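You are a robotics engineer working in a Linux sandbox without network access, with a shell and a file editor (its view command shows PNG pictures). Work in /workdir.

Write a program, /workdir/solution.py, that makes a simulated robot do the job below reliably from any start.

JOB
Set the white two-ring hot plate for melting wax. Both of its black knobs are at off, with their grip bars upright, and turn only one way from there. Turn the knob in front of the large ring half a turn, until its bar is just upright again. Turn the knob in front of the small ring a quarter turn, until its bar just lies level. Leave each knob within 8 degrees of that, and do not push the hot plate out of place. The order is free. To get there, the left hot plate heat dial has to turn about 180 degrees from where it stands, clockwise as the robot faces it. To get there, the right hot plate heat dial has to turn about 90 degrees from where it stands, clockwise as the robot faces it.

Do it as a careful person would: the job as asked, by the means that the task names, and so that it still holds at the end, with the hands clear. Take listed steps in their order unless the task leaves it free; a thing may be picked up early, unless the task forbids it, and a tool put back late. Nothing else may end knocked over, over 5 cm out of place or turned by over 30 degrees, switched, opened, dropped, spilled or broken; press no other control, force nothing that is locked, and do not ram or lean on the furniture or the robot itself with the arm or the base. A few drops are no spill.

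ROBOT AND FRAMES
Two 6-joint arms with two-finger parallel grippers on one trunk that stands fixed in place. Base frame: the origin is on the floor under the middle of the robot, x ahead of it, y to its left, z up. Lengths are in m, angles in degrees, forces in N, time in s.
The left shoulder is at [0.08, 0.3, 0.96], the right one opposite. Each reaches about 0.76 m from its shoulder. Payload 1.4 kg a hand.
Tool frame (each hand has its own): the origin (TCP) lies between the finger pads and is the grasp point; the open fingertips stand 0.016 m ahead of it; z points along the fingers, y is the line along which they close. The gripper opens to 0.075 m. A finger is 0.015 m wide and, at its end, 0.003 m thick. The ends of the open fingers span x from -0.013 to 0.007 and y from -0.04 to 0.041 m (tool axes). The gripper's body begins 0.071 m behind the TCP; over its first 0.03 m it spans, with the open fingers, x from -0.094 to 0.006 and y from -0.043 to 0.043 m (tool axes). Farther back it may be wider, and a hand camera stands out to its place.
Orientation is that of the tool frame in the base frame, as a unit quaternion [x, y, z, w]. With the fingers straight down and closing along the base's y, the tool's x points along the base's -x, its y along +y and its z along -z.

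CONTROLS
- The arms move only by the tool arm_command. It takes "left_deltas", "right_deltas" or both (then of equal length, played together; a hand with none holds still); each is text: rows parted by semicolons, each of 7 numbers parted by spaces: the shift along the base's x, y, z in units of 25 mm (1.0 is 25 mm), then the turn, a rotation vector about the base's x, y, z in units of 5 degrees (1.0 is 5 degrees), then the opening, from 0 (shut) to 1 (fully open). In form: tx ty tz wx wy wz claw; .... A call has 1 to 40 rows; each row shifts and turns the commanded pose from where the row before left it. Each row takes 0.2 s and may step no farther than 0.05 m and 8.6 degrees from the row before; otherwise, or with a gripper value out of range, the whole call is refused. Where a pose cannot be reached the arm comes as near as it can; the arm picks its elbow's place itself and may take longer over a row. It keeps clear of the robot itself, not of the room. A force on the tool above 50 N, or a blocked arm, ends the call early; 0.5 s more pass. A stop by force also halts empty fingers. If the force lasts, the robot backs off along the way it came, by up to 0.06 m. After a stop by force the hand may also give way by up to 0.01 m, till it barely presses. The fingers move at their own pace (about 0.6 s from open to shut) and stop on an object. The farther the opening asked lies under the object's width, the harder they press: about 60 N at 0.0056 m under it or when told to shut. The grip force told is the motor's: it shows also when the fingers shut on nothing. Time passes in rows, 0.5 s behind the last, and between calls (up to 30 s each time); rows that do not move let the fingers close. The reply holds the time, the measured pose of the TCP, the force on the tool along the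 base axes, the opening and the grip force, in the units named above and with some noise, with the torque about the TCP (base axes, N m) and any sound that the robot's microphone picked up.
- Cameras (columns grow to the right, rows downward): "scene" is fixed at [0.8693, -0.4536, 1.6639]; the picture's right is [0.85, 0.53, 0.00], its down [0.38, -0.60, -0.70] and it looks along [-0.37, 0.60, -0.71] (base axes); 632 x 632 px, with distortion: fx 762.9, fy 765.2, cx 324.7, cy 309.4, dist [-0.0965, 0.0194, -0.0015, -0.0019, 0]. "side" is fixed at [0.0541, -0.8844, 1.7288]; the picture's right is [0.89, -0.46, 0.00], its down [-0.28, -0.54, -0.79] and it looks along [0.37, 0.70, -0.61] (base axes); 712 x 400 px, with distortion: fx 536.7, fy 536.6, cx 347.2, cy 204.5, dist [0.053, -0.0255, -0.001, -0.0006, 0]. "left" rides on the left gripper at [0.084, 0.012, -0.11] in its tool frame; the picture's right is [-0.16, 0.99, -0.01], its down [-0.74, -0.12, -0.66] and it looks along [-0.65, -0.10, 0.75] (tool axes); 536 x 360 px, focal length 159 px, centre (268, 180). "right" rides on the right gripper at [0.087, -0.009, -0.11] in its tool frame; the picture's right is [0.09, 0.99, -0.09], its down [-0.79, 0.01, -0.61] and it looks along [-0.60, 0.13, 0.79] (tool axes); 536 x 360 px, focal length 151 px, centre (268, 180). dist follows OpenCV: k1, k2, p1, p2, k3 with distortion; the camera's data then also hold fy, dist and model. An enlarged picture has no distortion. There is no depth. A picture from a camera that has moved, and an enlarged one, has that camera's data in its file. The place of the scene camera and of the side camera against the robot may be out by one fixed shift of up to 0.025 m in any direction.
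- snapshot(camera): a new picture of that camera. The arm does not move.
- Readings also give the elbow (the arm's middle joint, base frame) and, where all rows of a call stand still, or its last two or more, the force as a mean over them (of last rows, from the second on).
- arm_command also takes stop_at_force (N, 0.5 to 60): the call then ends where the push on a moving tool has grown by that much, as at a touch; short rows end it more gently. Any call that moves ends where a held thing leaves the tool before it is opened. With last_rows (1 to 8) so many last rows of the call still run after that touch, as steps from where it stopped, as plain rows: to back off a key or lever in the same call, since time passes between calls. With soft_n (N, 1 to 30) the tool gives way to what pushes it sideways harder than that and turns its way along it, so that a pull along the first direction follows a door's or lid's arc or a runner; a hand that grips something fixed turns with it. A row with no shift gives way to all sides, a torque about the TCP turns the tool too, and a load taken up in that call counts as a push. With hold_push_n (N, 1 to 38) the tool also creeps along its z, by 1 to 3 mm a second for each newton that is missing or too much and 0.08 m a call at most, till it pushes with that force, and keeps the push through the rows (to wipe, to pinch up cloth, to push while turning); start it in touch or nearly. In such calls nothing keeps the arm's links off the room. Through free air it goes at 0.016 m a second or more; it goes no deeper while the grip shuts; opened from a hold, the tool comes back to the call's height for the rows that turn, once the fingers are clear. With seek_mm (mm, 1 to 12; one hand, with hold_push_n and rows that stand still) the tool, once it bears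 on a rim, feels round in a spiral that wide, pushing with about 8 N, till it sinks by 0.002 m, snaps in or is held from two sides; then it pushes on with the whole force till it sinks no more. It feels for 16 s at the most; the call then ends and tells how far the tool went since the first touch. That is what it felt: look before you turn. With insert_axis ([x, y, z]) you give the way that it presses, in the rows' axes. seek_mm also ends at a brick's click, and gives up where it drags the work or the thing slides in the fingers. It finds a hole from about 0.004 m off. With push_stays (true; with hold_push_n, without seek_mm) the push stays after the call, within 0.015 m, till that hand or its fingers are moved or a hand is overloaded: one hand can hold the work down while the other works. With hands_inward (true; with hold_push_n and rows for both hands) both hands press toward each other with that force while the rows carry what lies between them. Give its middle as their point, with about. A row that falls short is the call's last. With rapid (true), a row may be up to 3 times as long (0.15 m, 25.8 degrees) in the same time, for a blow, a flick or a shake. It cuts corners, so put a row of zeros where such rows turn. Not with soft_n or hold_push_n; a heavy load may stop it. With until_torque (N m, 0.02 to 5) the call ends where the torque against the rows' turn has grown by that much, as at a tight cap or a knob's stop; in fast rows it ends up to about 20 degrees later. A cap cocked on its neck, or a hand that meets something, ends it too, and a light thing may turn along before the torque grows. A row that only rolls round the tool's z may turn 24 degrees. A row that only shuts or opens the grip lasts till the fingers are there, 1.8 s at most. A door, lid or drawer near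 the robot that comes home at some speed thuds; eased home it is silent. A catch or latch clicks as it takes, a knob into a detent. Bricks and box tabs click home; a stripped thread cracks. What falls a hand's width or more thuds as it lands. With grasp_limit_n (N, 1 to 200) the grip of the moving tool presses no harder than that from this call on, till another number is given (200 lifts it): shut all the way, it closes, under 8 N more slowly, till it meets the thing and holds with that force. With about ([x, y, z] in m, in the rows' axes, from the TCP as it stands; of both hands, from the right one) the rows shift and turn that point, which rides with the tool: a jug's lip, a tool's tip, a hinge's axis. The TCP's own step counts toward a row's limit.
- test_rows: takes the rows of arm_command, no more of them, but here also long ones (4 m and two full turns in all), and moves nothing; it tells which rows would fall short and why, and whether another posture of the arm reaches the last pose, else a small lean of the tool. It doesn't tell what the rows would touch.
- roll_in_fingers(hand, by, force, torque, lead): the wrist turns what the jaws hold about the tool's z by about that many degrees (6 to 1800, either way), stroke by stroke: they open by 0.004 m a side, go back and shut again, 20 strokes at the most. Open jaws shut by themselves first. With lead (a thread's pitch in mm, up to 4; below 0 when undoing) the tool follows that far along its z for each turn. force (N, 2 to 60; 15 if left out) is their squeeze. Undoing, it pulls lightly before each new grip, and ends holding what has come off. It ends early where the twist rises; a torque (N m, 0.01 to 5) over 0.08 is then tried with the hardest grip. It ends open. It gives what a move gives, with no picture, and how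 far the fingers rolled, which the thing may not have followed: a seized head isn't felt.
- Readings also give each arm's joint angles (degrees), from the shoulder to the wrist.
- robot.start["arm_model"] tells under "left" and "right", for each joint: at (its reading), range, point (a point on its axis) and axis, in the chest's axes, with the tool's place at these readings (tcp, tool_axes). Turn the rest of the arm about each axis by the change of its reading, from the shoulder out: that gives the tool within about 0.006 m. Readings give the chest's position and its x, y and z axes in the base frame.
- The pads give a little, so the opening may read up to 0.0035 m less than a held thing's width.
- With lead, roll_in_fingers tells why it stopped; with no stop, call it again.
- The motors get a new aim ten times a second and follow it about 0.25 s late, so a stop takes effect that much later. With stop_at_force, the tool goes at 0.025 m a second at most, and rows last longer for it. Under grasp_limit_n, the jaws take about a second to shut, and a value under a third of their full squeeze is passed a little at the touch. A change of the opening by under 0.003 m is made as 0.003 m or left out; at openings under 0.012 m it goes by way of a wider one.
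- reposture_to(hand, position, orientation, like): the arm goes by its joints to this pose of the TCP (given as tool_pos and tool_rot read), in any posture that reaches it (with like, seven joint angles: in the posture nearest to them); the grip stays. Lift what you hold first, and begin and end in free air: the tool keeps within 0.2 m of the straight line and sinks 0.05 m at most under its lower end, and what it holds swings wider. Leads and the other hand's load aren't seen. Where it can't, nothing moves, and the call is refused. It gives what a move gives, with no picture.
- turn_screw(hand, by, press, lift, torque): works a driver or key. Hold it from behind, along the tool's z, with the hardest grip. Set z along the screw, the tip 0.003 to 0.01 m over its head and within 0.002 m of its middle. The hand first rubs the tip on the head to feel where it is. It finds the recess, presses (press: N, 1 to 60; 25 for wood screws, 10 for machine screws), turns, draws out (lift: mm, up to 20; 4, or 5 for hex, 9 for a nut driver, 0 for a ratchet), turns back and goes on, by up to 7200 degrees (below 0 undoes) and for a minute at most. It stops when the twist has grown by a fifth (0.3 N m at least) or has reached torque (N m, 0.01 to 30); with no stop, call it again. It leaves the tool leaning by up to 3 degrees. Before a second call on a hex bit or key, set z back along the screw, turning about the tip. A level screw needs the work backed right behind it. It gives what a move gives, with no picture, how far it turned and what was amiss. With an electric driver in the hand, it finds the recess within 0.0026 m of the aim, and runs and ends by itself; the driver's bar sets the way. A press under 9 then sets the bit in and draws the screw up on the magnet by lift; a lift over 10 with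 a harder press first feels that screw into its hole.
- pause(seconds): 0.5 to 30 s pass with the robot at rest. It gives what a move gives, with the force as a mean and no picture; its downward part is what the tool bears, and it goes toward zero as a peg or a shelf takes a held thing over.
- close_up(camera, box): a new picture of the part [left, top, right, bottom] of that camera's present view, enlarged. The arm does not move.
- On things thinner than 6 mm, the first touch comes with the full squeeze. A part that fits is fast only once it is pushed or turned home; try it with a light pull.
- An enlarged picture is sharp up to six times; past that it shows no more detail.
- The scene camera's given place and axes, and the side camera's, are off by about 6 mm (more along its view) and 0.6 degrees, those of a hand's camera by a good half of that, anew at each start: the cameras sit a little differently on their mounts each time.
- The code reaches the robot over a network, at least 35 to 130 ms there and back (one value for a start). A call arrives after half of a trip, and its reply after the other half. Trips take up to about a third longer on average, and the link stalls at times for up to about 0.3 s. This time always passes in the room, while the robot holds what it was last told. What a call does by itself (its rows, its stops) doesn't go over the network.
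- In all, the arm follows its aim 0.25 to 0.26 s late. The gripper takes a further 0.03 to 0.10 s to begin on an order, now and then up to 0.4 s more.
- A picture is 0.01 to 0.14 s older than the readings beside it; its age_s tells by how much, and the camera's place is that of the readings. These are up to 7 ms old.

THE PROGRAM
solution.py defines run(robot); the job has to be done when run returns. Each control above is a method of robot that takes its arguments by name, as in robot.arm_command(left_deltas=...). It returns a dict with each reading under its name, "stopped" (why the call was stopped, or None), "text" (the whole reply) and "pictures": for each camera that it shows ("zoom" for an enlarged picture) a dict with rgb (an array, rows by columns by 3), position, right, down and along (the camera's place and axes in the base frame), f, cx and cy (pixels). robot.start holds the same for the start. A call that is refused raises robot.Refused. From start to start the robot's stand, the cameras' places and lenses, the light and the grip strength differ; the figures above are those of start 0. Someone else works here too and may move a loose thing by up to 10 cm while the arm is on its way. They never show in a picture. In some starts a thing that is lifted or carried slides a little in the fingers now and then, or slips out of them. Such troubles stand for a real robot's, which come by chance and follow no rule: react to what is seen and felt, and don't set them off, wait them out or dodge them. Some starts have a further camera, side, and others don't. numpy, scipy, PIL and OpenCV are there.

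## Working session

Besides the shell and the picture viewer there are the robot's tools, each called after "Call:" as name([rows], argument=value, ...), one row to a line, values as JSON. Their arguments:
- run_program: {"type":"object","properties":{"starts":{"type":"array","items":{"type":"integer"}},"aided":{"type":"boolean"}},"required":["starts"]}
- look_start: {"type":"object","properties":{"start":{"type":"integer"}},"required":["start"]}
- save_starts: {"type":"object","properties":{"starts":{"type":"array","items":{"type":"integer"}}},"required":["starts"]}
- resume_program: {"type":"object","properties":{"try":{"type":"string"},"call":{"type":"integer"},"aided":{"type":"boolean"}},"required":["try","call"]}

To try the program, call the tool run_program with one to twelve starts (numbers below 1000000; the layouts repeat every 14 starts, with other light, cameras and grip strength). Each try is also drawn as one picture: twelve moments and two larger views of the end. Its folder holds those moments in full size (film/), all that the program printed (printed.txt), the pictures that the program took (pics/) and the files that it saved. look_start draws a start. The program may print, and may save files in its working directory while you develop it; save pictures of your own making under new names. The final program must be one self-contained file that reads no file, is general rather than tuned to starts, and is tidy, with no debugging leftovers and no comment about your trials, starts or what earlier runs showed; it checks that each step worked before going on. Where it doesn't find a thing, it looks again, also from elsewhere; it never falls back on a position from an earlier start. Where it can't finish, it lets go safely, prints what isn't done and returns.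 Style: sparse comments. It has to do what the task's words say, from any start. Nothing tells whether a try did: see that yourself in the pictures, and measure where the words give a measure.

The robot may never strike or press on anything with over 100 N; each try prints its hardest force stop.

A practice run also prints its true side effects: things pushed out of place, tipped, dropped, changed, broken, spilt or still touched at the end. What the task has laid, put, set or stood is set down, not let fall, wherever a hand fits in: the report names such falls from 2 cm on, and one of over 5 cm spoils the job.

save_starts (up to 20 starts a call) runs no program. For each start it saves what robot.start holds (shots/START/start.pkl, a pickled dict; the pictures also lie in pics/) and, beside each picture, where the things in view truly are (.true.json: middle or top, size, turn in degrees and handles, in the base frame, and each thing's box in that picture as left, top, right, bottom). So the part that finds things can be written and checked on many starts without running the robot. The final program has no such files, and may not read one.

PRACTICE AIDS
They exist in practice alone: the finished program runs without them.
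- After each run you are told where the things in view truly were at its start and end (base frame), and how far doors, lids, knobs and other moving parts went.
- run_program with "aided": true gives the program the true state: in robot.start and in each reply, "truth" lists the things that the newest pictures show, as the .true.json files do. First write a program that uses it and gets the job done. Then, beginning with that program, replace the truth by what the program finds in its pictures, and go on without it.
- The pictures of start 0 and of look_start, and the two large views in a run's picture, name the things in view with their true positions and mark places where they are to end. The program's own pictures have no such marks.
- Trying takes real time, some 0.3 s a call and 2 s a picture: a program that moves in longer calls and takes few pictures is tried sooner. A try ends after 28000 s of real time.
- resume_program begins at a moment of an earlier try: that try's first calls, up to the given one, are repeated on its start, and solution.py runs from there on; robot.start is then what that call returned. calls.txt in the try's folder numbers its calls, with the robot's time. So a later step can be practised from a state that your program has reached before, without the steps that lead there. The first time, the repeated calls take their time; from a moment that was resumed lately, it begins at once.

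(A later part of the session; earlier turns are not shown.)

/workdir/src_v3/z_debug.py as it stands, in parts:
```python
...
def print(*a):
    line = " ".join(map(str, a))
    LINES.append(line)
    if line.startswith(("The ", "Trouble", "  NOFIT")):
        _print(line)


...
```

Call:
run_program(starts=[31500,31501,31502,31503,31504,31505,31506,31507,31508,31509,31510,31511])

```text
start 31500: the program ran to its end; ended at 270 s after 174 calls; force stops 0; side effects: none; picture: runs/020_start31500/film.png
truly, at the start (base frame, m): left hot plate heat dial middle [0.756, 0.195, 0.955], turned to 210.0 degrees (shut 210.0, open 0.0); right hot plate heat dial middle [0.732, -0.033, 0.955], turned to 210.0 degrees (shut 210.0, open 0.0); trivet middle [0.499, -0.165, 0.92], turned -135.0 degrees; kettle base cord middle [0.578, 0.35, 0.942]; kettle base middle [0.563, 0.163, 0.923], turned -96.0 degrees; kettle base plug middle [0.588, 0.402, 1.061], turned -6.0 degrees; kettle middle [0.481, -0.612, 1.009], turned -96.0 degrees; kitchen scale tare button middle [0.667, -0.318, 0.93], slid to -0.0 (shut 0.0, open 0.002); kettle lid middle [0.485, -0.584, 1.11], turned to -0.0 degrees (shut 0.0, open 82.0); left glassware cupboard door middle [0.404, -0.334, 0.492], turned to 0.0 degrees (shut 0.0, open 94.0); top craft drawer unit drawer middle [0.649, 0.106, 0.777], slid to 0.0 (shut 0.0, open 0.475); scallop shell middle [0.663, -0.513, 0.921], turned -92.0 degrees; cockle shell middle [0.649, -0.576, 0.923], turned -80.0 degrees
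truly, at the end (base frame, m): left hot plate heat dial middle [0.756, 0.195, 0.955], turned to 29.8 degrees (shut 210.0, open 0.0); right hot plate heat dial middle [0.732, -0.033, 0.955], turned to 121.3 degrees (shut 210.0, open 0.0); trivet middle [0.499, -0.165, 0.92], turned -135.0 degrees; kettle base middle [0.562, 0.164, 0.923], turned -96.0 degrees; kettle base plug middle [0.588, 0.402, 1.061], turned -6.0 degrees; kettle base cord middle [0.577, 0.351, 0.942]; kitchen scale tare button middle [0.667, -0.318, 0.93], slid to -0.0 (shut 0.0, open 0.002); kettle lid middle [0.485, -0.584, 1.11], turned to -0.0 degrees (shut 0.0, open 82.0); kitchen scale middle [0.758, -0.272, 0.92], turned -96.0 degrees; kettle middle [0.481, -0.612, 1.009], turned -96.0 degrees; scallop shell middle [0.663, -0.513, 0.921], turned -92.0 degrees; cube of soft wax middle [0.784, -0.406, 0.924]
truly, parts that move: left hot plate heat dial turns from 210 (shut) to 0 (open) degrees: 210 at the start, 29.8 to 210 on the way, 29.8 at the end; right hot plate heat dial turns from 210 (shut) to 0 (open) degrees: 210 at the start, 121.3 to 210 on the way, 121.3 at the end; kitchen scale tare button slides from 0 (shut) to 2 (open) mm: -0 at the start, -0 to -0 on the way, -0 at the end; kettle lid turns from 0 (shut) to 82 (open) degrees: -0 at the start, -0 to -0 on the way, -0 at the end; left glassware cupboard door turns from 0 (shut) to 94 (open) degrees: 0 at the start, 0 to 0 on the way, 0 at the end; top craft drawer unit drawer slides from 0 (shut) to 475 (open) mm: 0 at the start, 0 to 0 on the way, 0 at the end; second craft drawer unit drawer slides from 0 (shut) to 475 (open) mm: 0 at the start, 0 to 0 on the way, 0 at the end; desk fan speed dial turns from 0 (shut)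 to 120 (open) degrees: 0 at the start, 0 to 0 on the way, 0 at the end
Trouble with the left knob: it was lost from sight.
The left knob is turned by 180 degrees.
The right knob is turned by 89 degrees.

start 31501: the program ran to its end; ended at 164 s after 95 calls; force stops 0; side effects: none; picture: runs/020_start31501/film.png
truly, at the start (base frame, m): left hot plate heat dial middle [0.649, 0.398, 0.961], turned to 210.0 degrees (shut 210.0, open 0.0); right hot plate heat dial middle [0.667, 0.168, 0.961], turned to 210.0 degrees (shut 210.0, open 0.0); kettle switch middle [0.431, -0.477, 0.94], turned to -0.0 degrees (shut 0.0, open 14.0); kettle base cord middle [0.446, 0.518, 0.949]; kettle base plug middle [0.447, 0.571, 1.068], turned 4.0 degrees; kettle middle [0.525, -0.446, 1.016], turned -86.0 degrees; kettle base middle [0.465, 0.331, 0.929], turned -86.0 degrees; kettle lid middle [0.524, -0.418, 1.116], turned to -0.0 degrees (shut 0.0, open 82.0); kitchen scale tare button middle [0.616, -0.143, 0.937], slid to -0.0 (shut 0.0, open 0.002); scallop shell middle [0.682, -0.32, 0.928], turned -82.0 degrees; cockle shell middle [0.679, -0.381, 0.929], turned -70.0 degrees; whelk shell middle [0.683, -0.428, 0.931], turned 69.0 degrees; left glassware cupboard door middle [0.399, -0.187, 0.499], turned to 0.0 degrees (shut 0.0, open 94.0); trivet middle [0.448, 0.102, 0.927], turned -49.0 degrees; scallop shell middle [0.703, -0.478, 0.927], turned -130.0 degrees; whelk shell middle [0.745, -0.313, 0.933], turned -46.0 degrees
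truly, at the end (base frame, m): left hot plate heat dial middle [0.649, 0.398, 0.961], turned to 29.9 degrees (shut 210.0, open 0.0); right hot plate heat dial middle [0.667, 0.168, 0.961], turned to 121.5 degrees (shut 210.0, open 0.0); trivet middle [0.448, 0.102, 0.927], turned -49.0 degrees; kettle base middle [0.465, 0.331, 0.929], turned -86.0 degrees; kettle switch middle [0.431, -0.477, 0.94], turned to -0.0 degrees (shut 0.0, open 14.0); kettle middle [0.525, -0.446, 1.016], turned -86.0 degrees; kettle base cord middle [0.446, 0.518, 0.949]; kettle lid middle [0.524, -0.418, 1.116], turned to -0.0 degrees (shut 0.0, open 82.0); kettle base plug middle [0.447, 0.571, 1.068], turned 4.0 degrees; top craft drawer unit drawer middle [0.561, 0.291, 0.784], slid to 0.0 (shut 0.0, open 0.475); kitchen scale tare button middle [0.616, -0.143, 0.937], slid to -0.0 (shut 0.0, open 0.002); scallop shell middle [0.682, -0.32, 0.928], turned -82.0 degrees; cockle shell middle [0.679, -0.381, 0.929], turned -70.0 degrees; whelk shell middle [0.683, -0.428, 0.931], turned 69.0 degrees; wax pouring pitcher middle [0.815, 0.159, 1.066], turned -86.0 degrees; left glassware cupboard door middle [0.399, -0.187, 0.499], turned to 0.0 degrees (shut 0.0, open 94.0)
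truly, parts that move: left hot plate heat dial turns from 210 (shut) to 0 (open) degrees: 210 at the start, 29.9 to 210 on the way, 29.9 at the end; right hot plate heat dial turns from 210 (shut) to 0 (open) degrees: 210 at the start, 121.5 to 210 on the way, 121.5 at the end; kettle switch turns from 0 (shut) to 14 (open) degrees: -0 at the start, -0 to -0 on the way, -0 at the end; kettle lid turns from 0 (shut) to 82 (open) degrees: -0 at the start, -0 to -0 on the way, -0 at the end; kitchen scale tare button slides from 0 (shut) to 2 (open) mm: -0 at the start, -0 to -0 on the way, -0 at the end; left glassware cupboard door turns from 0 (shut) to 94 (open) degrees: 0 at the start, 0 to 0 on the way, 0 at the end; top craft drawer unit drawer slides from 0 (shut) to 475 (open) mm: 0 at the start, 0 to 0 on the way, 0 at the end; second craft drawer unit drawer slides from 0 (shut) to 475 (open) mm: 0 at the start, 0 to 0 on the way, 0 at the end
The left knob is turned by 180 degrees.
The right knob is turned by 89 degrees.

start 31502: the program ran to its end; ended at 156 s after 95 calls; force stops 0; side effects: none; picture: runs/020_start31502/film.png
truly, at the start (base frame, m): left hot plate heat dial middle [0.635, 0.296, 0.951], turned to 210.0 degrees (shut 210.0, open 0.0); right hot plate heat dial middle [0.651, 0.066, 0.951], turned to 210.0 degrees (shut 210.0, open 0.0); kettle base middle [0.451, 0.232, 0.919], turned -86.0 degrees; kettle base cord middle [0.434, 0.418, 0.939]; kettle base plug middle [0.435, 0.471, 1.058], turned 4.0 degrees; kettle switch middle [0.408, -0.577, 0.93], turned to -0.0 degrees (shut 0.0, open 14.0); kettle middle [0.503, -0.546, 1.006], turned -86.0 degrees; top craft drawer unit drawer middle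 [0.546, 0.19, 0.773], slid to 0.0 (shut 0.0, open 0.475); melting pan middle [0.864, 0.311, 1.049], turned 4.0 degrees; hot plate middle [0.784, 0.191, 0.95], turned -86.0 degrees; kettle lid middle [0.502, -0.518, 1.106], turned to -0.0 degrees (shut 0.0, open 82.0); trivet middle [0.496, -0.038, 0.917], turned -58.0 degrees; scallop shell middle [0.662, -0.418, 0.917], turned -82.0 degrees; wax pouring pitcher middle [0.798, 0.056, 1.056], turned -86.0 degrees; kitchen scale tare button middle [0.66, -0.215, 0.927], slid to -0.0 (shut 0.0, open 0.002); left glassware cupboard door middle [0.379, -0.286, 0.489], turned to 0.0 degrees (shut 0.0, open 94.0)
truly, at the end (base frame, m): left hot plate heat dial middle [0.635, 0.296, 0.951], turned to 30.6 degrees (shut 210.0, open 0.0); right hot plate heat dial middle [0.651, 0.066, 0.951], turned to 120.7 degrees (shut 210.0, open 0.0); kettle base middle [0.451, 0.232, 0.919], turned -86.0 degrees; kettle switch middle [0.408, -0.577, 0.93], turned to -0.0 degrees (shut 0.0, open 14.0); kettle base plug middle [0.435, 0.471, 1.058], turned 4.0 degrees; kettle base cord middle [0.434, 0.418, 0.939]; kettle middle [0.503, -0.546, 1.006], turned -86.0 degrees; trivet middle [0.496, -0.038, 0.917], turned -58.0 degrees; kettle lid middle [0.502, -0.518, 1.106], turned to -0.0 degrees (shut 0.0, open 82.0); top craft drawer unit drawer middle [0.546, 0.19, 0.773], slid to 0.0 (shut 0.0, open 0.475); scallop shell middle [0.662, -0.418, 0.917], turned -82.0 degrees; cockle shell middle [0.659, -0.484, 0.918], turned -70.0 degrees; hot plate middle [0.784, 0.191, 0.95], turned -86.0 degrees; whelk shell middle [0.663, -0.531, 0.921], turned 68.0 degrees; kitchen scale tare button middle [0.66, -0.215, 0.927], slid to -0.0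 (shut 0.0, open 0.002); melting pan middle [0.864, 0.311, 1.049], turned 4.0 degrees
truly, parts that move: left hot plate heat dial turns from 210 (shut) to 0 (open) degrees: 210 at the start, 30.6 to 210 on the way, 30.6 at the end; right hot plate heat dial turns from 210 (shut) to 0 (open) degrees: 210 at the start, 120.7 to 210 on the way, 120.7 at the end; kettle switch turns from 0 (shut) to 14 (open) degrees: -0 at the start, -0 to -0 on the way, -0 at the end; top craft drawer unit drawer slides from 0 (shut) to 475 (open) mm: 0 at the start, 0 to 0 on the way, 0 at the end; kettle lid turns from 0 (shut) to 82 (open) degrees: -0 at the start, -0 to -0 on the way, -0 at the end; kitchen scale tare button slides from 0 (shut) to 2 (open) mm: -0 at the start, -0 to -0 on the way, -0 at the end; left glassware cupboard door turns from 0 (shut) to 94 (open) degrees: 0 at the start, 0 to 0 on the way, 0 at the end; second craft drawer unit drawer slides from 0 (shut) to 475 (open) mm: 0 at the start, 0 to 0 on the way, 0 at the end
The left knob is turned by 180 degrees.
The right knob is turned by 89 degrees.

start 31503: the program ran to its end; ended at 163 s after 97 calls; force stops 0; side effects: none; picture: runs/020_start31503/film.png
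truly, at the start (base frame, m): left hot plate heat dial middle [0.632, 0.309, 0.96], turned to 210.0 degrees (shut 210.0, open 0.0); right hot plate heat dial middle [0.642, 0.079, 0.96], turned to 210.0 degrees (shut 210.0, open 0.0); kettle base middle [0.446, 0.249, 0.928], turned -88.0 degrees; kettle switch middle [0.385, -0.558, 0.939], turned to -0.0 degrees (shut 0.0, open 14.0); kettle base cord middle [0.434, 0.436, 0.948]; kettle base plug middle [0.436, 0.489, 1.067], turned 2.0 degrees; kettle middle [0.48, -0.53, 1.015], turned -88.0 degrees; kettle lid middle [0.48, -0.502, 1.115], turned to -0.0 degrees (shut 0.0, open 82.0); top craft drawer unit drawer middle [0.54, 0.205, 0.783], slid to 0.0 (shut 0.0, open 0.475); trivet middle [0.422, -0.074, 0.926], turned -65.0 degrees; cockle shell middle [0.636, -0.472, 0.928], turned -72.0 degrees; whelk shell middle [0.639, -0.518, 0.93], turned 67.0 degrees; scallop shell middle [0.641, -0.409, 0.926], turned -83.0 degrees; kitchen scale tare button middle [0.595, -0.235, 0.936], slid to -0.0 (shut 0.0, open 0.002); scallop shell middle [0.656, -0.57, 0.926], turned -132.0 degrees
truly, at the end (base frame, m): left hot plate heat dial middle [0.632, 0.309, 0.96], turned to 29.7 degrees (shut 210.0, open 0.0); right hot plate heat dial middle [0.642, 0.079, 0.96], turned to 120.2 degrees (shut 210.0, open 0.0); kettle base middle [0.446, 0.249, 0.928], turned -88.0 degrees; kettle switch middle [0.385, -0.558, 0.939], turned to -0.0 degrees (shut 0.0, open 14.0); kettle middle [0.48, -0.53, 1.015], turned -88.0 degrees; kettle lid middle [0.48, -0.502, 1.115], turned to -0.0 degrees (shut 0.0, open 82.0); kettle base cord middle [0.434, 0.436, 0.948]; kettle base plug middle [0.436, 0.489, 1.067], turned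 2.0 degrees; top craft drawer unit drawer middle [0.54, 0.205, 0.783], slid to 0.0 (shut 0.0, open 0.475); trivet middle [0.422, -0.074, 0.926], turned -65.0 degrees; hot plate middle [0.778, 0.2, 0.959], turned -88.0 degrees; wax pouring pitcher middle [0.79, 0.065, 1.065], turned -88.0 degrees; melting pan middle [0.861, 0.319, 1.058], turned 2.0 degrees; cockle shell middle [0.636, -0.472, 0.928], turned -72.0 degrees; scallop shell middle [0.641, -0.409, 0.926], turned -83.0 degrees; kitchen scale tare button middle [0.595, -0.235, 0.936], slid to -0.0 (shut 0.0, open 0.002)
truly, parts that move: left hot plate heat dial turns from 210 (shut) to 0 (open) degrees: 210 at the start, 29.7 to 210 on the way, 29.7 at the end; right hot plate heat dial turns from 210 (shut) to 0 (open) degrees: 210 at the start, 120.2 to 210 on the way, 120.2 at the end; kettle switch turns from 0 (shut) to 14 (open) degrees: -0 at the start, -0 to -0 on the way, -0 at the end; kettle lid turns from 0 (shut) to 82 (open) degrees: -0 at the start, -0 to -0 on the way, -0 at the end; top craft drawer unit drawer slides from 0 (shut) to 475 (open) mm: 0 at the start, 0 to 0 on the way, 0 at the end; kitchen scale tare button slides from 0 (shut) to 2 (open) mm: -0 at the start, -0 to -0 on the way, -0 at the end; second craft drawer unit drawer slides from 0 (shut) to 475 (open) mm: 0 at the start, 0 to 0 on the way, 0 at the end; desk fan speed dial turns from 0 (shut) to 120 (open) degrees: 0 at the start, 0 to 0 on the way, 0 at the end
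The left knob is turned by 180 degrees.
The right knob is turned by 90 degrees.

start 31504: the program ran to its end; ended at 192 s after 115 calls; force stops 0; side effects: none; picture: runs/020_start31504/film.png
truly, at the start (base frame, m): left hot plate heat dial middle [0.671, 0.209, 0.956], turned to 210.0 degrees (shut 210.0, open 0.0); right hot plate heat dial middle [0.646, -0.02, 0.956], turned to 210.0 degrees (shut 210.0, open 0.0); kettle switch middle [0.295, -0.611, 0.935], turned to -0.0 degrees (shut 0.0, open 14.0); kettle lid middle [0.397, -0.569, 1.112], turned to -0.0 degrees (shut 0.0, open 82.0); kettle middle [0.394, -0.597, 1.011], turned -96.0 degrees; kettle base cord middle [0.494, 0.365, 0.944]; kettle base plug middle [0.505, 0.416, 1.063], turned -6.0 degrees; kettle base middle [0.478, 0.178, 0.925], turned -96.0 degrees; cockle shell middle [0.562, -0.561, 0.924], turned -80.0 degrees; scallop shell middle [0.577, -0.495, 0.923], turned -92.0 degrees; whelk shell middle [0.557, -0.612, 0.926], turned 58.0 degrees; trivet middle [0.436, -0.044, 0.922], turned -75.0 degrees; kitchen scale tare button middle [0.581, -0.304, 0.932], slid to -0.0 (shut 0.0, open 0.002); scallop shell middle [0.565, -0.671, 0.923], turned -141.0 degrees; top craft drawer unit drawer middle [0.565, 0.12, 0.779], slid to 0.0 (shut 0.0, open 0.475); whelk shell middle [0.635, -0.498, 0.929], turned -57.0 degrees
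truly, at the end (base frame, m): left hot plate heat dial middle [0.671, 0.209, 0.956], turned to 30.2 degrees (shut 210.0, open 0.0); right hot plate heat dial middle [0.646, -0.02, 0.956], turned to 120.9 degrees (shut 210.0, open 0.0); kettle switch middle [0.295, -0.611, 0.935], turned to -0.0 degrees (shut 0.0, open 14.0); kettle base middle [0.478, 0.178, 0.925], turned -96.0 degrees; kettle lid middle [0.397, -0.569, 1.112], turned to -0.0 degrees (shut 0.0, open 82.0); kettle middle [0.394, -0.597, 1.011], turned -96.0 degrees; kettle base plug middle [0.505, 0.416, 1.063], turned -6.0 degrees; kettle base cord middle [0.494, 0.365, 0.944]; trivet middle [0.436, -0.044, 0.922], turned -75.0 degrees; cockle shell middle [0.562, -0.561, 0.924], turned -80.0 degrees; scallop shell middle [0.577, -0.495, 0.923], turned -92.0 degrees; top craft drawer unit drawer middle [0.565, 0.12, 0.779], slid to 0.0 (shut 0.0, open 0.475); whelk shell middle [0.557, -0.612, 0.926], turned 58.0 degrees; kitchen scale tare button middle [0.581, -0.304, 0.932], slid to -0.0 (shut 0.0, open 0.002); scallop shell middle [0.565, -0.671, 0.923], turned -141.0 degrees; whelk shell middle [0.635, -0.498, 0.929], turned -57.0 degrees
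truly, parts that move: left hot plate heat dial turns from 210 (shut) to 0 (open) degrees: 210 at the start, 30.2 to 210 on the way, 30.2 at the end; right hot plate heat dial turns from 210 (shut) to 0 (open) degrees: 210 at the start, 120.8 to 210 on the way, 120.9 at the end; kettle switch turns from 0 (shut) to 14 (open) degrees: -0 at the start, -0 to -0 on the way, -0 at the end; kettle lid turns from 0 (shut) to 82 (open) degrees: -0 at the start, -0 to -0 on the way, -0 at the end; kitchen scale tare button slides from 0 (shut) to 2 (open) mm: -0 at the start, -0 to -0 on the way, -0 at the end; top craft drawer unit drawer slides from 0 (shut) to 475 (open) mm: 0 at the start, 0 to 0 on the way, 0 at the end; second craft drawer unit drawer slides from 0 (shut) to 475 (open) mm: 0 at the start, 0 to 0 on the way, 0 at the end
The left knob is turned by 180 degrees.
The right knob is turned by 89 degrees.

start 31505: the program ran to its end; ended at 160 s after 95 calls; force stops 0; side effects: none; picture: runs/020_start31505/film.png
truly, at the start (base frame, m): left hot plate heat dial middle [0.658, 0.24, 0.949], turned to 210.0 degrees (shut 210.0, open 0.0); right hot plate heat dial middle [0.65, 0.01, 0.949], turned to 210.0 degrees (shut 210.0, open 0.0); kettle switch middle [0.343, -0.605, 0.928], turned to -0.0 degrees (shut 0.0, open 14.0); kettle base cord middle [0.469, 0.382, 0.937]; kettle base plug middle [0.476, 0.435, 1.056], turned -2.0 degrees; kettle base middle [0.467, 0.195, 0.917], turned -92.0 degrees; kettle lid middle [0.442, -0.556, 1.105], turned to -0.0 degrees (shut 0.0, open 82.0); kettle middle [0.44, -0.584, 1.004], turned -92.0 degrees; trivet middle [0.427, -0.04, 0.915], turned -131.0 degrees; cockle shell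 middle [0.599, -0.538, 0.917], turned -76.0 degrees; scallop shell middle [0.609, -0.477, 0.916], turned -88.0 degrees; top craft drawer unit drawer middle [0.558, 0.144, 0.772], slid to 0.0 (shut 0.0, open 0.475); kitchen scale tare button middle [0.605, -0.278, 0.925], slid to -0.0 (shut 0.0, open 0.002)
truly, at the end (base frame, m): left hot plate heat dial middle [0.658, 0.24, 0.949], turned to 28.6 degrees (shut 210.0, open 0.0); right hot plate heat dial middle [0.65, 0.01, 0.949], turned to 121.2 degrees (shut 210.0, open 0.0); kettle base middle [0.467, 0.195, 0.917], turned -92.0 degrees; kettle switch middle [0.343, -0.605, 0.928], turned to -0.0 degrees (shut 0.0, open 14.0); kettle base plug middle [0.476, 0.435, 1.056], turned -2.0 degrees; kettle base cord middle [0.469, 0.382, 0.937]; kettle lid middle [0.442, -0.556, 1.105], turned to -0.0 degrees (shut 0.0, open 82.0); kettle middle [0.44, -0.584, 1.004], turned -92.0 degrees; trivet middle [0.427, -0.04, 0.915], turned -131.0 degrees; top craft drawer unit drawer middle [0.558, 0.144, 0.772], slid to 0.0 (shut 0.0, open 0.475); cockle shell middle [0.599, -0.538, 0.917], turned -76.0 degrees; scallop shell middle [0.609, -0.477, 0.916], turned -88.0 degrees; melting pan middle [0.887, 0.232, 1.047], turned -2.0 degrees; hot plate middle [0.795, 0.12, 0.948], turned -92.0 degrees; kitchen scale tare button middle [0.605, -0.278, 0.925], slid to -0.0 (shut 0.0, open 0.002); wax pouring pitcher middle [0.795, -0.016, 1.054], turned -92.0 degrees
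truly, parts that move: left hot plate heat dial turns from 210 (shut) to 0 (open) degrees: 210 at the start, 28.6 to 210 on the way, 28.6 at the end; right hot plate heat dial turns from 210 (shut) to 0 (open) degrees: 210 at the start, 121.2 to 210 on the way, 121.2 at the end; kettle switch turns from 0 (shut) to 14 (open) degrees: -0 at the start, -0 to -0 on the way, -0 at the end; kettle lid turns from 0 (shut) to 82 (open) degrees: -0 at the start, -0 to -0 on the way, -0 at the end; top craft drawer unit drawer slides from 0 (shut) to 475 (open) mm: 0 at the start, 0 to 0 on the way, 0 at the end; kitchen scale tare button slides from 0 (shut) to 2 (open) mm: -0 at the start, -0 to -0 on the way, -0 at the end; second craft drawer unit drawer slides from 0 (shut) to 475 (open) mm: 0 at the start, 0 to 0 on the way, 0 at the end; desk fan speed dial turns from 0 (shut) to 120 (open) degrees: 0 at the start, 0 to 0 on the way, 0 at the end
The left knob is turned by 182 degrees.
The right knob is turned by 88 degrees.

start 31506: the program ran to its end; ended at 160 s after 95 calls; force stops 0; side effects: none; picture: runs/020_start31506/film.png
truly, at the start (base frame, m): left hot plate heat dial middle [0.653, 0.402, 0.95], turned to 210.0 degrees (shut 210.0, open 0.0); right hot plate heat dial middle [0.674, 0.173, 0.95], turned to 210.0 degrees (shut 210.0, open 0.0); kettle switch middle [0.449, -0.476, 0.929], turned to -0.0 degrees (shut 0.0, open 14.0); kettle base plug middle [0.448, 0.572, 1.057], turned 5.0 degrees; kettle base cord middle [0.448, 0.519, 0.938]; kettle base middle [0.47, 0.333, 0.918], turned -85.0 degrees; kettle middle [0.543, -0.443, 1.005], turned -85.0 degrees; kettle lid middle [0.541, -0.415, 1.106], turned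 to -0.0 degrees (shut 0.0, open 82.0); trivet middle [0.465, 0.016, 0.916], turned -139.0 degrees; scallop shell middle [0.697, -0.306, 0.916], turned -81.0 degrees; cockle shell middle [0.695, -0.374, 0.917], turned -69.0 degrees; kitchen scale tare button middle [0.667, -0.119, 0.926], slid to -0.0 (shut 0.0, open 0.002); whelk shell middle [0.701, -0.426, 0.921], turned 70.0 degrees; left glassware cupboard door middle [0.412, -0.186, 0.488], turned to 0.0 degrees (shut 0.0, open 94.0); top craft drawer unit drawer middle [0.566, 0.294, 0.773], slid to 0.0 (shut 0.0, open 0.475)
truly, at the end (base frame, m): left hot plate heat dial middle [0.653, 0.402, 0.95], turned to 29.5 degrees (shut 210.0, open 0.0); right hot plate heat dial middle [0.674, 0.173, 0.95], turned to 119.1 degrees (shut 210.0, open 0.0); kettle base middle [0.47, 0.333, 0.918], turned -85.0 degrees; kettle switch middle [0.449, -0.476, 0.929], turned to -0.0 degrees (shut 0.0, open 14.0); trivet middle [0.465, 0.016, 0.916], turned -139.0 degrees; kettle middle [0.543, -0.443, 1.005], turned -85.0 degrees; kettle base cord middle [0.448, 0.519, 0.938]; kettle base plug middle [0.448, 0.572, 1.057], turned 5.0 degrees; kettle lid middle [0.541, -0.415, 1.106], turned to -0.0 degrees (shut 0.0, open 82.0); top craft drawer unit drawer middle [0.566, 0.294, 0.773], slid to 0.0 (shut 0.0, open 0.475); scallop shell middle [0.697, -0.306, 0.916], turned -81.0 degrees; cockle shell middle [0.695, -0.374, 0.917], turned -69.0 degrees; wax pouring pitcher middle [0.822, 0.166, 1.055], turned -85.0 degrees; kitchen scale tare button middle [0.667, -0.119, 0.926], slid to -0.0 (shut 0.0, open 0.002); whelk shell middle [0.701, -0.426, 0.921], turned 70.0 degrees; hot plate middle [0.804, 0.301, 0.949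], turned -85.0 degrees
truly, parts that move: left hot plate heat dial turns from 210 (shut) to 0 (open) degrees: 210 at the start, 29.5 to 210 on the way, 29.5 at the end; right hot plate heat dial turns from 210 (shut) to 0 (open) degrees: 210 at the start, 119.1 to 210 on the way, 119.1 at the end; kettle switch turns from 0 (shut) to 14 (open) degrees: -0 at the start, -0 to -0 on the way, -0 at the end; kettle lid turns from 0 (shut) to 82 (open) degrees: -0 at the start, -0 to -0 on the way, -0 at the end; kitchen scale tare button slides from 0 (shut) to 2 (open) mm: -0 at the start, -0 to -0 on the way, -0 at the end; left glassware cupboard door turns from 0 (shut) to 94 (open) degrees: 0 at the start, 0 to 0 on the way, 0 at the end; top craft drawer unit drawer slides from 0 (shut) to 475 (open) mm: 0 at the start, 0 to 0 on the way, 0 at the end; second craft drawer unit drawer slides from 0 (shut) to 475 (open) mm: 0 at the start, 0 to 0 on the way, 0 at the end
The left knob is turned by 181 degrees.
The right knob is turned by 91 degrees.

start 31507: the program ran to its end; ended at 158 s after 95 calls; force stops 0; side effects: none; picture: runs/020_start31507/film.png
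truly, at the start (base frame, m): left hot plate heat dial middle [0.617, 0.28, 0.945], turned to 210.0 degrees (shut 210.0, open 0.0); right hot plate heat dial middle [0.617, 0.05, 0.945], turned to 210.0 degrees (shut 210.0, open 0.0); kettle switch middle [0.333, -0.576, 0.924], turned to -0.0 degrees (shut 0.0, open 14.0); kettle base middle [0.428, 0.228, 0.914], turned -90.0 degrees; kettle base cord middle [0.423, 0.416, 0.933]; kettle base plug middle [0.428, 0.468, 1.052], turned 0.0 degrees; kettle lid middle [0.43, -0.523, 1.101], turned to -0.0 degrees (shut 0.0, open 82.0); kettle middle [0.43, -0.551, 1.0], turned -90.0 degrees; top craft drawer unit drawer middle [0.521, 0.18, 0.768], slid to 0.0 (shut 0.0, open 0.475); cockle shell middle [0.589, -0.497, 0.913], turned -74.0 degrees; whelk shell middle [0.59, -0.548, 0.915], turned 65.0 degrees; scallop shell middle [0.597, -0.429, 0.912], turned -86.0 degrees; trivet middle [0.4, -0.066, 0.911], turned -113.0 degrees; scallop shell middle [0.605, -0.605, 0.911], turned -134.0 degrees; kitchen scale tare button middle [0.583, -0.24, 0.921], slid to -0.0 (shut 0.0, open 0.002); cockle shell middle [0.649, -0.544, 0.915], turned -137.0 degrees
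truly, at the end (base frame, m): left hot plate heat dial middle [0.617, 0.28, 0.945], turned to 29.4 degrees (shut 210.0, open 0.0); right hot plate heat dial middle [0.617, 0.05, 0.945], turned to 119.7 degrees (shut 210.0, open 0.0); kettle switch middle [0.333, -0.576, 0.924], turned to -0.0 degrees (shut 0.0, open 14.0); kettle base middle [0.428, 0.228, 0.914], turned -90.0 degrees; kettle lid middle [0.43, -0.523, 1.101], turned to -0.0 degrees (shut 0.0, open 82.0); kettle middle [0.43, -0.551, 1.0], turned -90.0 degrees; kettle base plug middle [0.428, 0.468, 1.052], turned 0.0 degrees; kettle base cord middle [0.423, 0.416, 0.933]; trivet middle [0.4, -0.066, 0.911], turned -113.0 degrees; top craft drawer unit drawer middle [0.521, 0.18, 0.768], slid to 0.0 (shut 0.0, open 0.475); cockle shell middle [0.589, -0.497, 0.913], turned -74.0 degrees; hot plate middle [0.758, 0.166, 0.945], turned -90.0 degrees; whelk shell middle [0.59, -0.548, 0.915], turned 65.0 degrees; scallop shell middle [0.597, -0.429, 0.912], turned -86.0 degrees; melting pan middle [0.846, 0.281, 1.044], turned 0.0 degrees; wax pouring pitcher middle [0.764, 0.03, 1.05], turned -90.0 degrees
truly, parts that move: left hot plate heat dial turns from 210 (shut) to 0 (open) degrees: 210 at the start, 29.4 to 210 on the way, 29.4 at the end; right hot plate heat dial turns from 210 (shut) to 0 (open) degrees: 210 at the start, 119.7 to 210 on the way, 119.7 at the end; kettle switch turns from 0 (shut) to 14 (open) degrees: -0 at the start, -0 to -0 on the way, -0 at the end; kettle lid turns from 0 (shut) to 82 (open) degrees: -0 at the start, -0 to -0 on the way, -0 at the end; top craft drawer unit drawer slides from 0 (shut) to 475 (open) mm: 0 at the start, 0 to 0 on the way, 0 at the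 end; kitchen scale tare button slides from 0 (shut) to 2 (open) mm: -0 at the start, -0 to -0 on the way, -0 at the end; second craft drawer unit drawer slides from 0 (shut) to 475 (open) mm: 0 at the start, 0 to 0 on the way, 0 at the end; desk fan speed dial turns from 0 (shut) to 120 (open) degrees: 0 at the start, 0 to 0 on the way, 0 at the end
The left knob is turned by 181 degrees.
The right knob is turned by 90 degrees.

start 31508: the program ran to its end; ended at 165 s after 97 calls; force stops 0; side effects: none; picture: runs/020_start31508/film.png
truly, at the start (base frame, m): left hot plate heat dial middle [0.653, 0.25, 0.962], turned to 210.0 degrees (shut 210.0, open 0.0); right hot plate heat dial middle [0.643, 0.021, 0.962], turned to 210.0 degrees (shut 210.0, open 0.0); kettle switch middle [0.331, -0.592, 0.94], turned to -0.0 degrees (shut 0.0, open 14.0); kettle base cord middle [0.466, 0.394, 0.949]; kettle base middle [0.463, 0.207, 0.93], turned -93.0 degrees; kettle base plug middle [0.473, 0.446, 1.068], turned -3.0 degrees; kettle middle [0.429, -0.572, 1.016], turned -93.0 degrees; kettle lid middle [0.43, -0.544, 1.117], turned to -0.0 degrees (shut 0.0, open 82.0); trivet middle [0.456, -0.008, 0.927], turned -89.0 degrees; cockle shell middle [0.588, -0.525, 0.929], turned -77.0 degrees; scallop shell middle [0.6, -0.459, 0.928], turned -88.0 degrees; top craft drawer unit drawer middle [0.552, 0.155, 0.784], slid to 0.0 (shut 0.0, open 0.475); whelk shell middle [0.587, -0.576, 0.931], turned 62.0 degrees; kitchen scale tare button middle [0.596, -0.268, 0.937], slid to -0.0 (shut 0.0, open 0.002); scallop shell middle [0.6, -0.633, 0.928], turned -137.0 degrees; whelk shell middle [0.663, -0.459, 0.933], turned -53.0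 degrees
truly, at the end (base frame, m): left hot plate heat dial middle [0.653, 0.25, 0.962], turned to 30.4 degrees (shut 210.0, open 0.0); right hot plate heat dial middle [0.643, 0.021, 0.962], turned to 120.9 degrees (shut 210.0, open 0.0); kettle base middle [0.463, 0.207, 0.93], turned -93.0 degrees; kettle switch middle [0.331, -0.592, 0.94], turned to -0.0 degrees (shut 0.0, open 14.0); kettle middle [0.429, -0.572, 1.016], turned -93.0 degrees; kettle lid middle [0.43, -0.544, 1.117], turned to -0.0 degrees (shut 0.0, open 82.0); kettle base plug middle [0.473, 0.446, 1.068], turned -3.0 degrees; kettle base cord middle [0.466, 0.394, 0.949]; trivet middle [0.456, -0.008, 0.927], turned -89.0 degrees; top craft drawer unit drawer middle [0.552, 0.155, 0.784], slid to 0.0 (shut 0.0, open 0.475); cockle shell middle [0.588, -0.525, 0.929], turned -77.0 degrees; scallop shell middle [0.6, -0.459, 0.928], turned -88.0 degrees; whelk shell middle [0.587, -0.576, 0.931], turned 62.0 degrees; hot plate middle [0.789, 0.129, 0.961], turned -93.0 degrees; melting pan middle [0.882, 0.24, 1.06], turned -3.0 degrees; kitchen scale tare button middle [0.596, -0.268, 0.937], slid to -0.0 (shut 0.0, open 0.002)
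truly, parts that move: left hot plate heat dial turns from 210 (shut) to 0 (open) degrees: 210 at the start, 30.4 to 210 on the way, 30.4 at the end; right hot plate heat dial turns from 210 (shut) to 0 (open) degrees: 210 at the start, 120.9 to 210 on the way, 120.9 at the end; kettle switch turns from 0 (shut) to 14 (open) degrees: -0 at the start, -0 to -0 on the way, -0 at the end; kettle lid turns from 0 (shut) to 82 (open) degrees: -0 at the start, -0 to -0 on the way, -0 at the end; top craft drawer unit drawer slides from 0 (shut) to 475 (open) mm: 0 at the start, 0 to 0 on the way, 0 at the end; kitchen scale tare button slides from 0 (shut) to 2 (open) mm: -0 at the start, -0 to -0 on the way, -0 at the end; second craft drawer unit drawer slides from 0 (shut) to 475 (open) mm: 0 at the start, 0 to 0 on the way, 0 at the end; desk fan speed dial turns from 0 (shut) to 120 (open) degrees: 0 at the start, 0 to 0 on the way, 0 at the end
The left knob is turned by 180 degrees.
The right knob is turned by 89 degrees.

start 31509: the program ran to its end; ended at 174 s after 105 calls; force stops 0; side effects: none; picture: runs/020_start31509/film.png
truly, at the start (base frame, m): left hot plate heat dial middle [0.687, 0.247, 0.947], turned to 210.0 degrees (shut 210.0, open 0.0); right hot plate heat dial middle [0.683, 0.017, 0.947], turned to 210.0 degrees (shut 210.0, open 0.0); kettle base cord middle [0.497, 0.386, 0.935]; kettle base middle [0.498, 0.198, 0.915], turned -91.0 degrees; trivet middle [0.503, -0.122, 0.913], turned -140.0 degrees; kettle base plug middle [0.502, 0.438, 1.054], turned -1.0 degrees; top craft drawer unit drawer middle [0.589, 0.149, 0.77], slid to 0.0 (shut 0.0, open 0.475); kitchen scale tare button middle [0.653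, -0.265, 0.923], slid to -0.0 (shut 0.0, open 0.002); kettle middle [0.484, -0.581, 1.002], turned -91.0 degrees; left glassware cupboard door middle [0.383, -0.311, 0.485], turned to 0.0 degrees (shut 0.0, open 94.0); scallop shell middle [0.653, -0.461, 0.914], turned -87.0 degrees; second craft drawer unit drawer middle [0.589, 0.149, 0.618], slid to 0.0 (shut 0.0, open 0.475); kettle lid middle [0.485, -0.553, 1.103], turned to -0.0 degrees (shut 0.0, open 82.0); kitchen scale middle [0.741, -0.212, 0.913], turned -92.0 degrees
truly, at the end (base frame, m): left hot plate heat dial middle [0.687, 0.247, 0.947], turned to 29.4 degrees (shut 210.0, open 0.0); right hot plate heat dial middle [0.683, 0.017, 0.947], turned to 121.4 degrees (shut 210.0, open 0.0); kettle base middle [0.498, 0.198, 0.915], turned -91.0 degrees; kettle base plug middle [0.502, 0.438, 1.054], turned -1.0 degrees; kettle base cord middle [0.497, 0.386, 0.935]; trivet middle [0.503, -0.122, 0.913], turned -140.0 degrees; kitchen scale tare button middle [0.653, -0.265, 0.923], slid to -0.0 (shut 0.0, open 0.002); top craft drawer unit drawer middle [0.589, 0.149, 0.77], slid to 0.0 (shut 0.0, open 0.475); kettle middle [0.484, -0.581, 1.002], turned -91.0 degrees; left glassware cupboard door middle [0.383, -0.311, 0.485], turned to 0.0 degrees (shut 0.0, open 94.0); scallop shell middle [0.653, -0.461, 0.914], turned -87.0 degrees; kettle lid middle [0.485, -0.553, 1.103], turned to -0.0 degrees (shut 0.0, open 82.0); hot plate middle [0.826, 0.13, 0.946], turned -91.0 degrees; melting pan middle [0.917, 0.243, 1.046], turned -1.0 degrees; kitchen scale middle [0.741, -0.212, 0.913], turned -92.0 degrees
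truly, parts that move: left hot plate heat dial turns from 210 (shut) to 0 (open) degrees: 210 at the start, 29.4 to 210 on the way, 29.4 at the end; right hot plate heat dial turns from 210 (shut) to 0 (open) degrees: 210 at the start, 121.4 to 210 on the way, 121.4 at the end; top craft drawer unit drawer slides from 0 (shut) to 475 (open) mm: 0 at the start, 0 to 0 on the way, 0 at the end; kitchen scale tare button slides from 0 (shut) to 2 (open) mm: -0 at the start, -0 to -0 on the way, -0 at the end; left glassware cupboard door turns from 0 (shut) to 94 (open) degrees: 0 at the start, 0 to 0 on the way, 0 at the end; second craft drawer unit drawer slides from 0 (shut) to 475 (open) mm: 0 at the start, 0 to 0 on the way, 0 at the end; kettle lid turns from 0 (shut) to 82 (open) degrees: -0 at the start, -0 to -0 on the way, -0 at the end; desk fan speed dial turns from 0 (shut) to 120 (open) degrees: 0 at the start, 0 to 0 on the way, 0 at the end
The left knob is turned by 181 degrees.
The right knob is turned by 89 degrees.

start 31510: the program ran to its end; ended at 191 s after 115 calls; force stops 0; side effects: none; picture: runs/020_start31510/film.png
truly, at the start (base frame, m): left hot plate heat dial middle [0.699, 0.23, 0.959], turned to 210.0 degrees (shut 210.0, open 0.0); right hot plate heat dial middle [0.679, 0.001, 0.959], turned to 210.0 degrees (shut 210.0, open 0.0); kettle switch middle [0.34, -0.597, 0.937], turned to -0.0 degrees (shut 0.0, open 14.0); kettle middle [0.438, -0.582, 1.013], turned -95.0 degrees; kettle lid middle [0.441, -0.554, 1.114], turned to -0.0 degrees (shut 0.0, open 82.0); kettle base cord middle [0.518, 0.382, 0.946]; kettle base middle [0.507, 0.194, 0.927], turned -95.0 degrees; kettle base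 plug middle [0.528, 0.434, 1.065], turned -5.0 degrees; trivet middle [0.455, -0.04, 0.924], turned -152.0 degrees; cockle shell middle [0.601, -0.542, 0.926], turned -79.0 degrees; scallop shell middle [0.615, -0.477, 0.925], turned -91.0 degrees; whelk shell middle [0.597, -0.593, 0.928], turned 59.0 degrees; top craft drawer unit drawer middle [0.594, 0.139, 0.781], slid to 0.0 (shut 0.0, open 0.475); kitchen scale tare button middle [0.606, -0.293, 0.934], slid to -0.0 (shut 0.0, open 0.002); scallop shell middle [0.608, -0.65, 0.925], turned -140.0 degrees
truly, at the end (base frame, m): left hot plate heat dial middle [0.699, 0.23, 0.959], turned to 29.7 degrees (shut 210.0, open 0.0); right hot plate heat dial middle [0.679, 0.001, 0.959], turned to 120.7 degrees (shut 210.0, open 0.0); kettle base middle [0.507, 0.194, 0.927], turned -95.0 degrees; kettle switch middle [0.34, -0.597, 0.937], turned to -0.0 degrees (shut 0.0, open 14.0); kettle base plug middle [0.528, 0.434, 1.065], turned -5.0 degrees; kettle base cord middle [0.518, 0.382, 0.946]; kettle middle [0.438, -0.582, 1.013], turned -95.0 degrees; kettle lid middle [0.441, -0.554, 1.114], turned to -0.0 degrees (shut 0.0, open 82.0); trivet middle [0.455, -0.04, 0.924], turned -152.0 degrees; top craft drawer unit drawer middle [0.594, 0.139, 0.781], slid to 0.0 (shut 0.0, open 0.475); cockle shell middle [0.601, -0.542, 0.926], turned -79.0 degrees; scallop shell middle [0.615, -0.477, 0.925], turned -91.0 degrees; whelk shell middle [0.597, -0.593, 0.928], turned 59.0 degrees; kitchen scale tare button middle [0.606, -0.293, 0.934], slid to -0.0 (shut 0.0, open 0.002); scallop shell middle [0.608, -0.65, 0.925], turned -140.0 degrees; hot plate middle [0.829, 0.103, 0.958], turned -95.0 degrees
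truly, parts that move: left hot plate heat dial turns from 210 (shut) to 0 (open) degrees: 210 at the start, 29.7 to 210 on the way, 29.7 at the end; right hot plate heat dial turns from 210 (shut) to 0 (open) degrees: 210 at the start, 120.7 to 210 on the way, 120.7 at the end; kettle switch turns from 0 (shut) to 14 (open) degrees: -0 at the start, -0 to -0 on the way, -0 at the end; kettle lid turns from 0 (shut) to 82 (open) degrees: -0 at the start, -0 to -0 on the way, -0 at the end; top craft drawer unit drawer slides from 0 (shut) to 475 (open) mm: 0 at the start, 0 to 0 on the way, 0 at the end; kitchen scale tare button slides from 0 (shut) to 2 (open) mm: -0 at the start, -0 to -0 on the way, -0 at the end; second craft drawer unit drawer slides from 0 (shut) to 475 (open) mm: 0 at the start, 0 to 0 on the way, 0 at the end; desk fan speed dial turns from 0 (shut) to 120 (open) degrees: 0 at the start, 0 to 0 on the way, 0 at the end
The left knob is turned by 180 degrees.
The right knob is turned by 90 degrees.

start 31511: the program ran to its end; ended at 155 s after 95 calls; force stops 0; side effects: none; picture: runs/020_start31511/film.png
truly, at the start (base frame, m): left hot plate heat dial middle [0.644, 0.262, 0.954], turned to 210.0 degrees (shut 210.0, open 0.0); right hot plate heat dial middle [0.632, 0.032, 0.954], turned to 210.0 degrees (shut 210.0, open 0.0); kettle switch middle [0.317, -0.578, 0.933], turned to -0.0 degrees (shut 0.0, open 14.0); kettle base middle [0.453, 0.219, 0.922], turned -93.0 degrees; kettle lid middle [0.416, -0.531, 1.11], turned to -0.0 degrees (shut 0.0, open 82.0); kettle middle [0.414, -0.559, 1.009], turned -93.0 degrees; kettle base cord middle [0.457, 0.407, 0.942]; kettle base plug middle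 [0.465, 0.459, 1.061], turned -3.0 degrees; trivet middle [0.43, -0.021, 0.92], turned -140.0 degrees; cockle shell middle [0.577, -0.516, 0.922], turned -77.0 degrees; scallop shell middle [0.588, -0.45, 0.921], turned -89.0 degrees; whelk shell middle [0.575, -0.563, 0.924], turned 62.0 degrees; top craft drawer unit drawer middle [0.542, 0.167, 0.777], slid to 0.0 (shut 0.0, open 0.475); scallop shell middle [0.587, -0.618, 0.921], turned -137.0 degrees; whelk shell middle [0.649, -0.45, 0.926], turned -54.0 degrees; cockle shell middle [0.633, -0.562, 0.924], turned -140.0 degrees
truly, at the end (base frame, m): left hot plate heat dial middle [0.644, 0.262, 0.954], turned to 30.3 degrees (shut 210.0, open 0.0); right hot plate heat dial middle [0.632, 0.032, 0.954], turned to 120.4 degrees (shut 210.0, open 0.0); kettle switch middle [0.317, -0.578, 0.933], turned to -0.0 degrees (shut 0.0, open 14.0); kettle base middle [0.453, 0.219, 0.922], turned -93.0 degrees; kettle lid middle [0.416, -0.531, 1.11], turned to -0.0 degrees (shut 0.0, open 82.0); kettle middle [0.414, -0.559, 1.009], turned -93.0 degrees; kettle base plug middle [0.465, 0.459, 1.061], turned -3.0 degrees; kettle base cord middle [0.457, 0.407, 0.942]; trivet middle [0.43, -0.021, 0.92], turned -140.0 degrees; top craft drawer unit drawer middle [0.542, 0.167, 0.777], slid to 0.0 (shut 0.0, open 0.475); cockle shell middle [0.577, -0.516, 0.922], turned -77.0 degrees; scallop shell middle [0.588, -0.45, 0.921], turned -89.0 degrees; whelk shell middle [0.575, -0.563, 0.924], turned 62.0 degrees; hot plate middle [0.779, 0.14, 0.953], turned -93.0 degrees; scallop shell middle [0.587, -0.618, 0.921], turned -137.0 degrees; melting pan middle [0.873, 0.25, 1.052], turned -3.0 degrees
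truly, parts that move: left hot plate heat dial turns from 210 (shut) to 0 (open) degrees: 210 at the start, 30.3 to 210 on the way, 30.3 at the end; right hot plate heat dial turns from 210 (shut) to 0 (open) degrees: 210 at the start, 120.4 to 210 on the way, 120.4 at the end; kettle switch turns from 0 (shut) to 14 (open) degrees: -0 at the start, -0 to -0 on the way, -0 at the end; kettle lid turns from 0 (shut) to 82 (open) degrees: -0 at the start, -0 to -0 on the way, -0 at the end; top craft drawer unit drawer slides from 0 (shut) to 475 (open) mm: 0 at the start, 0 to 0 on the way, 0 at the end; kitchen scale tare button slides from 0 (shut) to 2 (open) mm: -0 at the start, -0 to -0 on the way, -0 at the end; second craft drawer unit drawer slides from 0 (shut) to 475 (open) mm: 0 at the start, 0 to 0 on the way, 0 at the end
The left knob is turned by 181 degrees.
The right knob is turned by 90 degrees.
```

```bash
cd /workdir && cut -c1-110 runs/020_start31500/calls.txt | sed -n 8,34p; ls runs/020_start31500/pics | grep png | head -20 | tr '\n' ' '
```

```text
8 16.5 s arm_command
9 16.5 s close_up
10 17.7 s arm_command
11 17.7 s close_up
12 18.0 s close_up
13 21.3 s arm_command
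14 21.4 s close_up
15 23.5 s arm_command
16 23.5 s close_up
17 25.6 s arm_command
18 25.7 s close_up
19 28.7 s arm_command
20 28.8 s close_up
21 31.9 s arm_command
22 32.0 s close_up
23 34.5 s arm_command
24 34.6 s close_up
25 36.9 s arm_command
26 37.0 s close_up
27 39.5 s arm_command
28 43.5 s arm_command
29 45.1 s arm_command
30 45.2 s close_up
31 48.5 s arm_command
32 48.6 s close_up
33 50.6 s arm_command
34 50.6 s close_up
000_left.png 000_right.png 000_scene.png 000_side.png 004_left.png 006_zoom.png 009_zoom.png 011_zoom.png 013_zoom.png 014_zoom.png 017_zoom.png 019_zoom.png 021_zoom.png 024_zoom.png 026_zoom.png 029_zoom.png 031_zoom.png 037_zoom.png 039_zoom.png 042_zoom.png 
```

```bash
cd /workdir && python - <<'E'
import glob
from PIL import Image
L=[l.split() for l in open('runs/020_start31500/calls.txt') if l[0].isdigit()]
z=sorted(glob.glob('runs/020_start31500/pics/*_zoom.png'))
k=-1; idx={}
for i,l in enumerate(L):
    if l[3]=='close_up': k+=1; idx[i]=k
print(len(z),k+1)
for i in idx:
    if i+1 in idx and i+2 in idx:
        print([' '.join(l) for l in L[i-5:i+4]]); k=idx[i]
        ims=[Image.open(f) for f in z[k-1:k+3]]; print(z[k-1:k+3],ims[0].size)
        M=Image.new('RGB',(1340,900))
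        for j,im in enumerate(ims): M.paste(im.resize((670,450)),(j%2*670,j//2*450))
        M.save('v/lost1.png')
E
```

```text
70 70
['59 87.7 s arm_command', '60 91.7 s arm_command', '61 93.3 s arm_command', '62 93.3 s close_up', '63 96.7 s arm_command', '64 96.8 s close_up', '65 97.3 s close_up', '66 97.5 s close_up', '67 100.3 s arm_command']
['runs/020_start31500/pics/077_zoom.png', 'runs/020_start31500/pics/079_zoom.png', 'runs/020_start31500/pics/080_zoom.png', 'runs/020_start31500/pics/081_zoom.png'] (536, 360)
```

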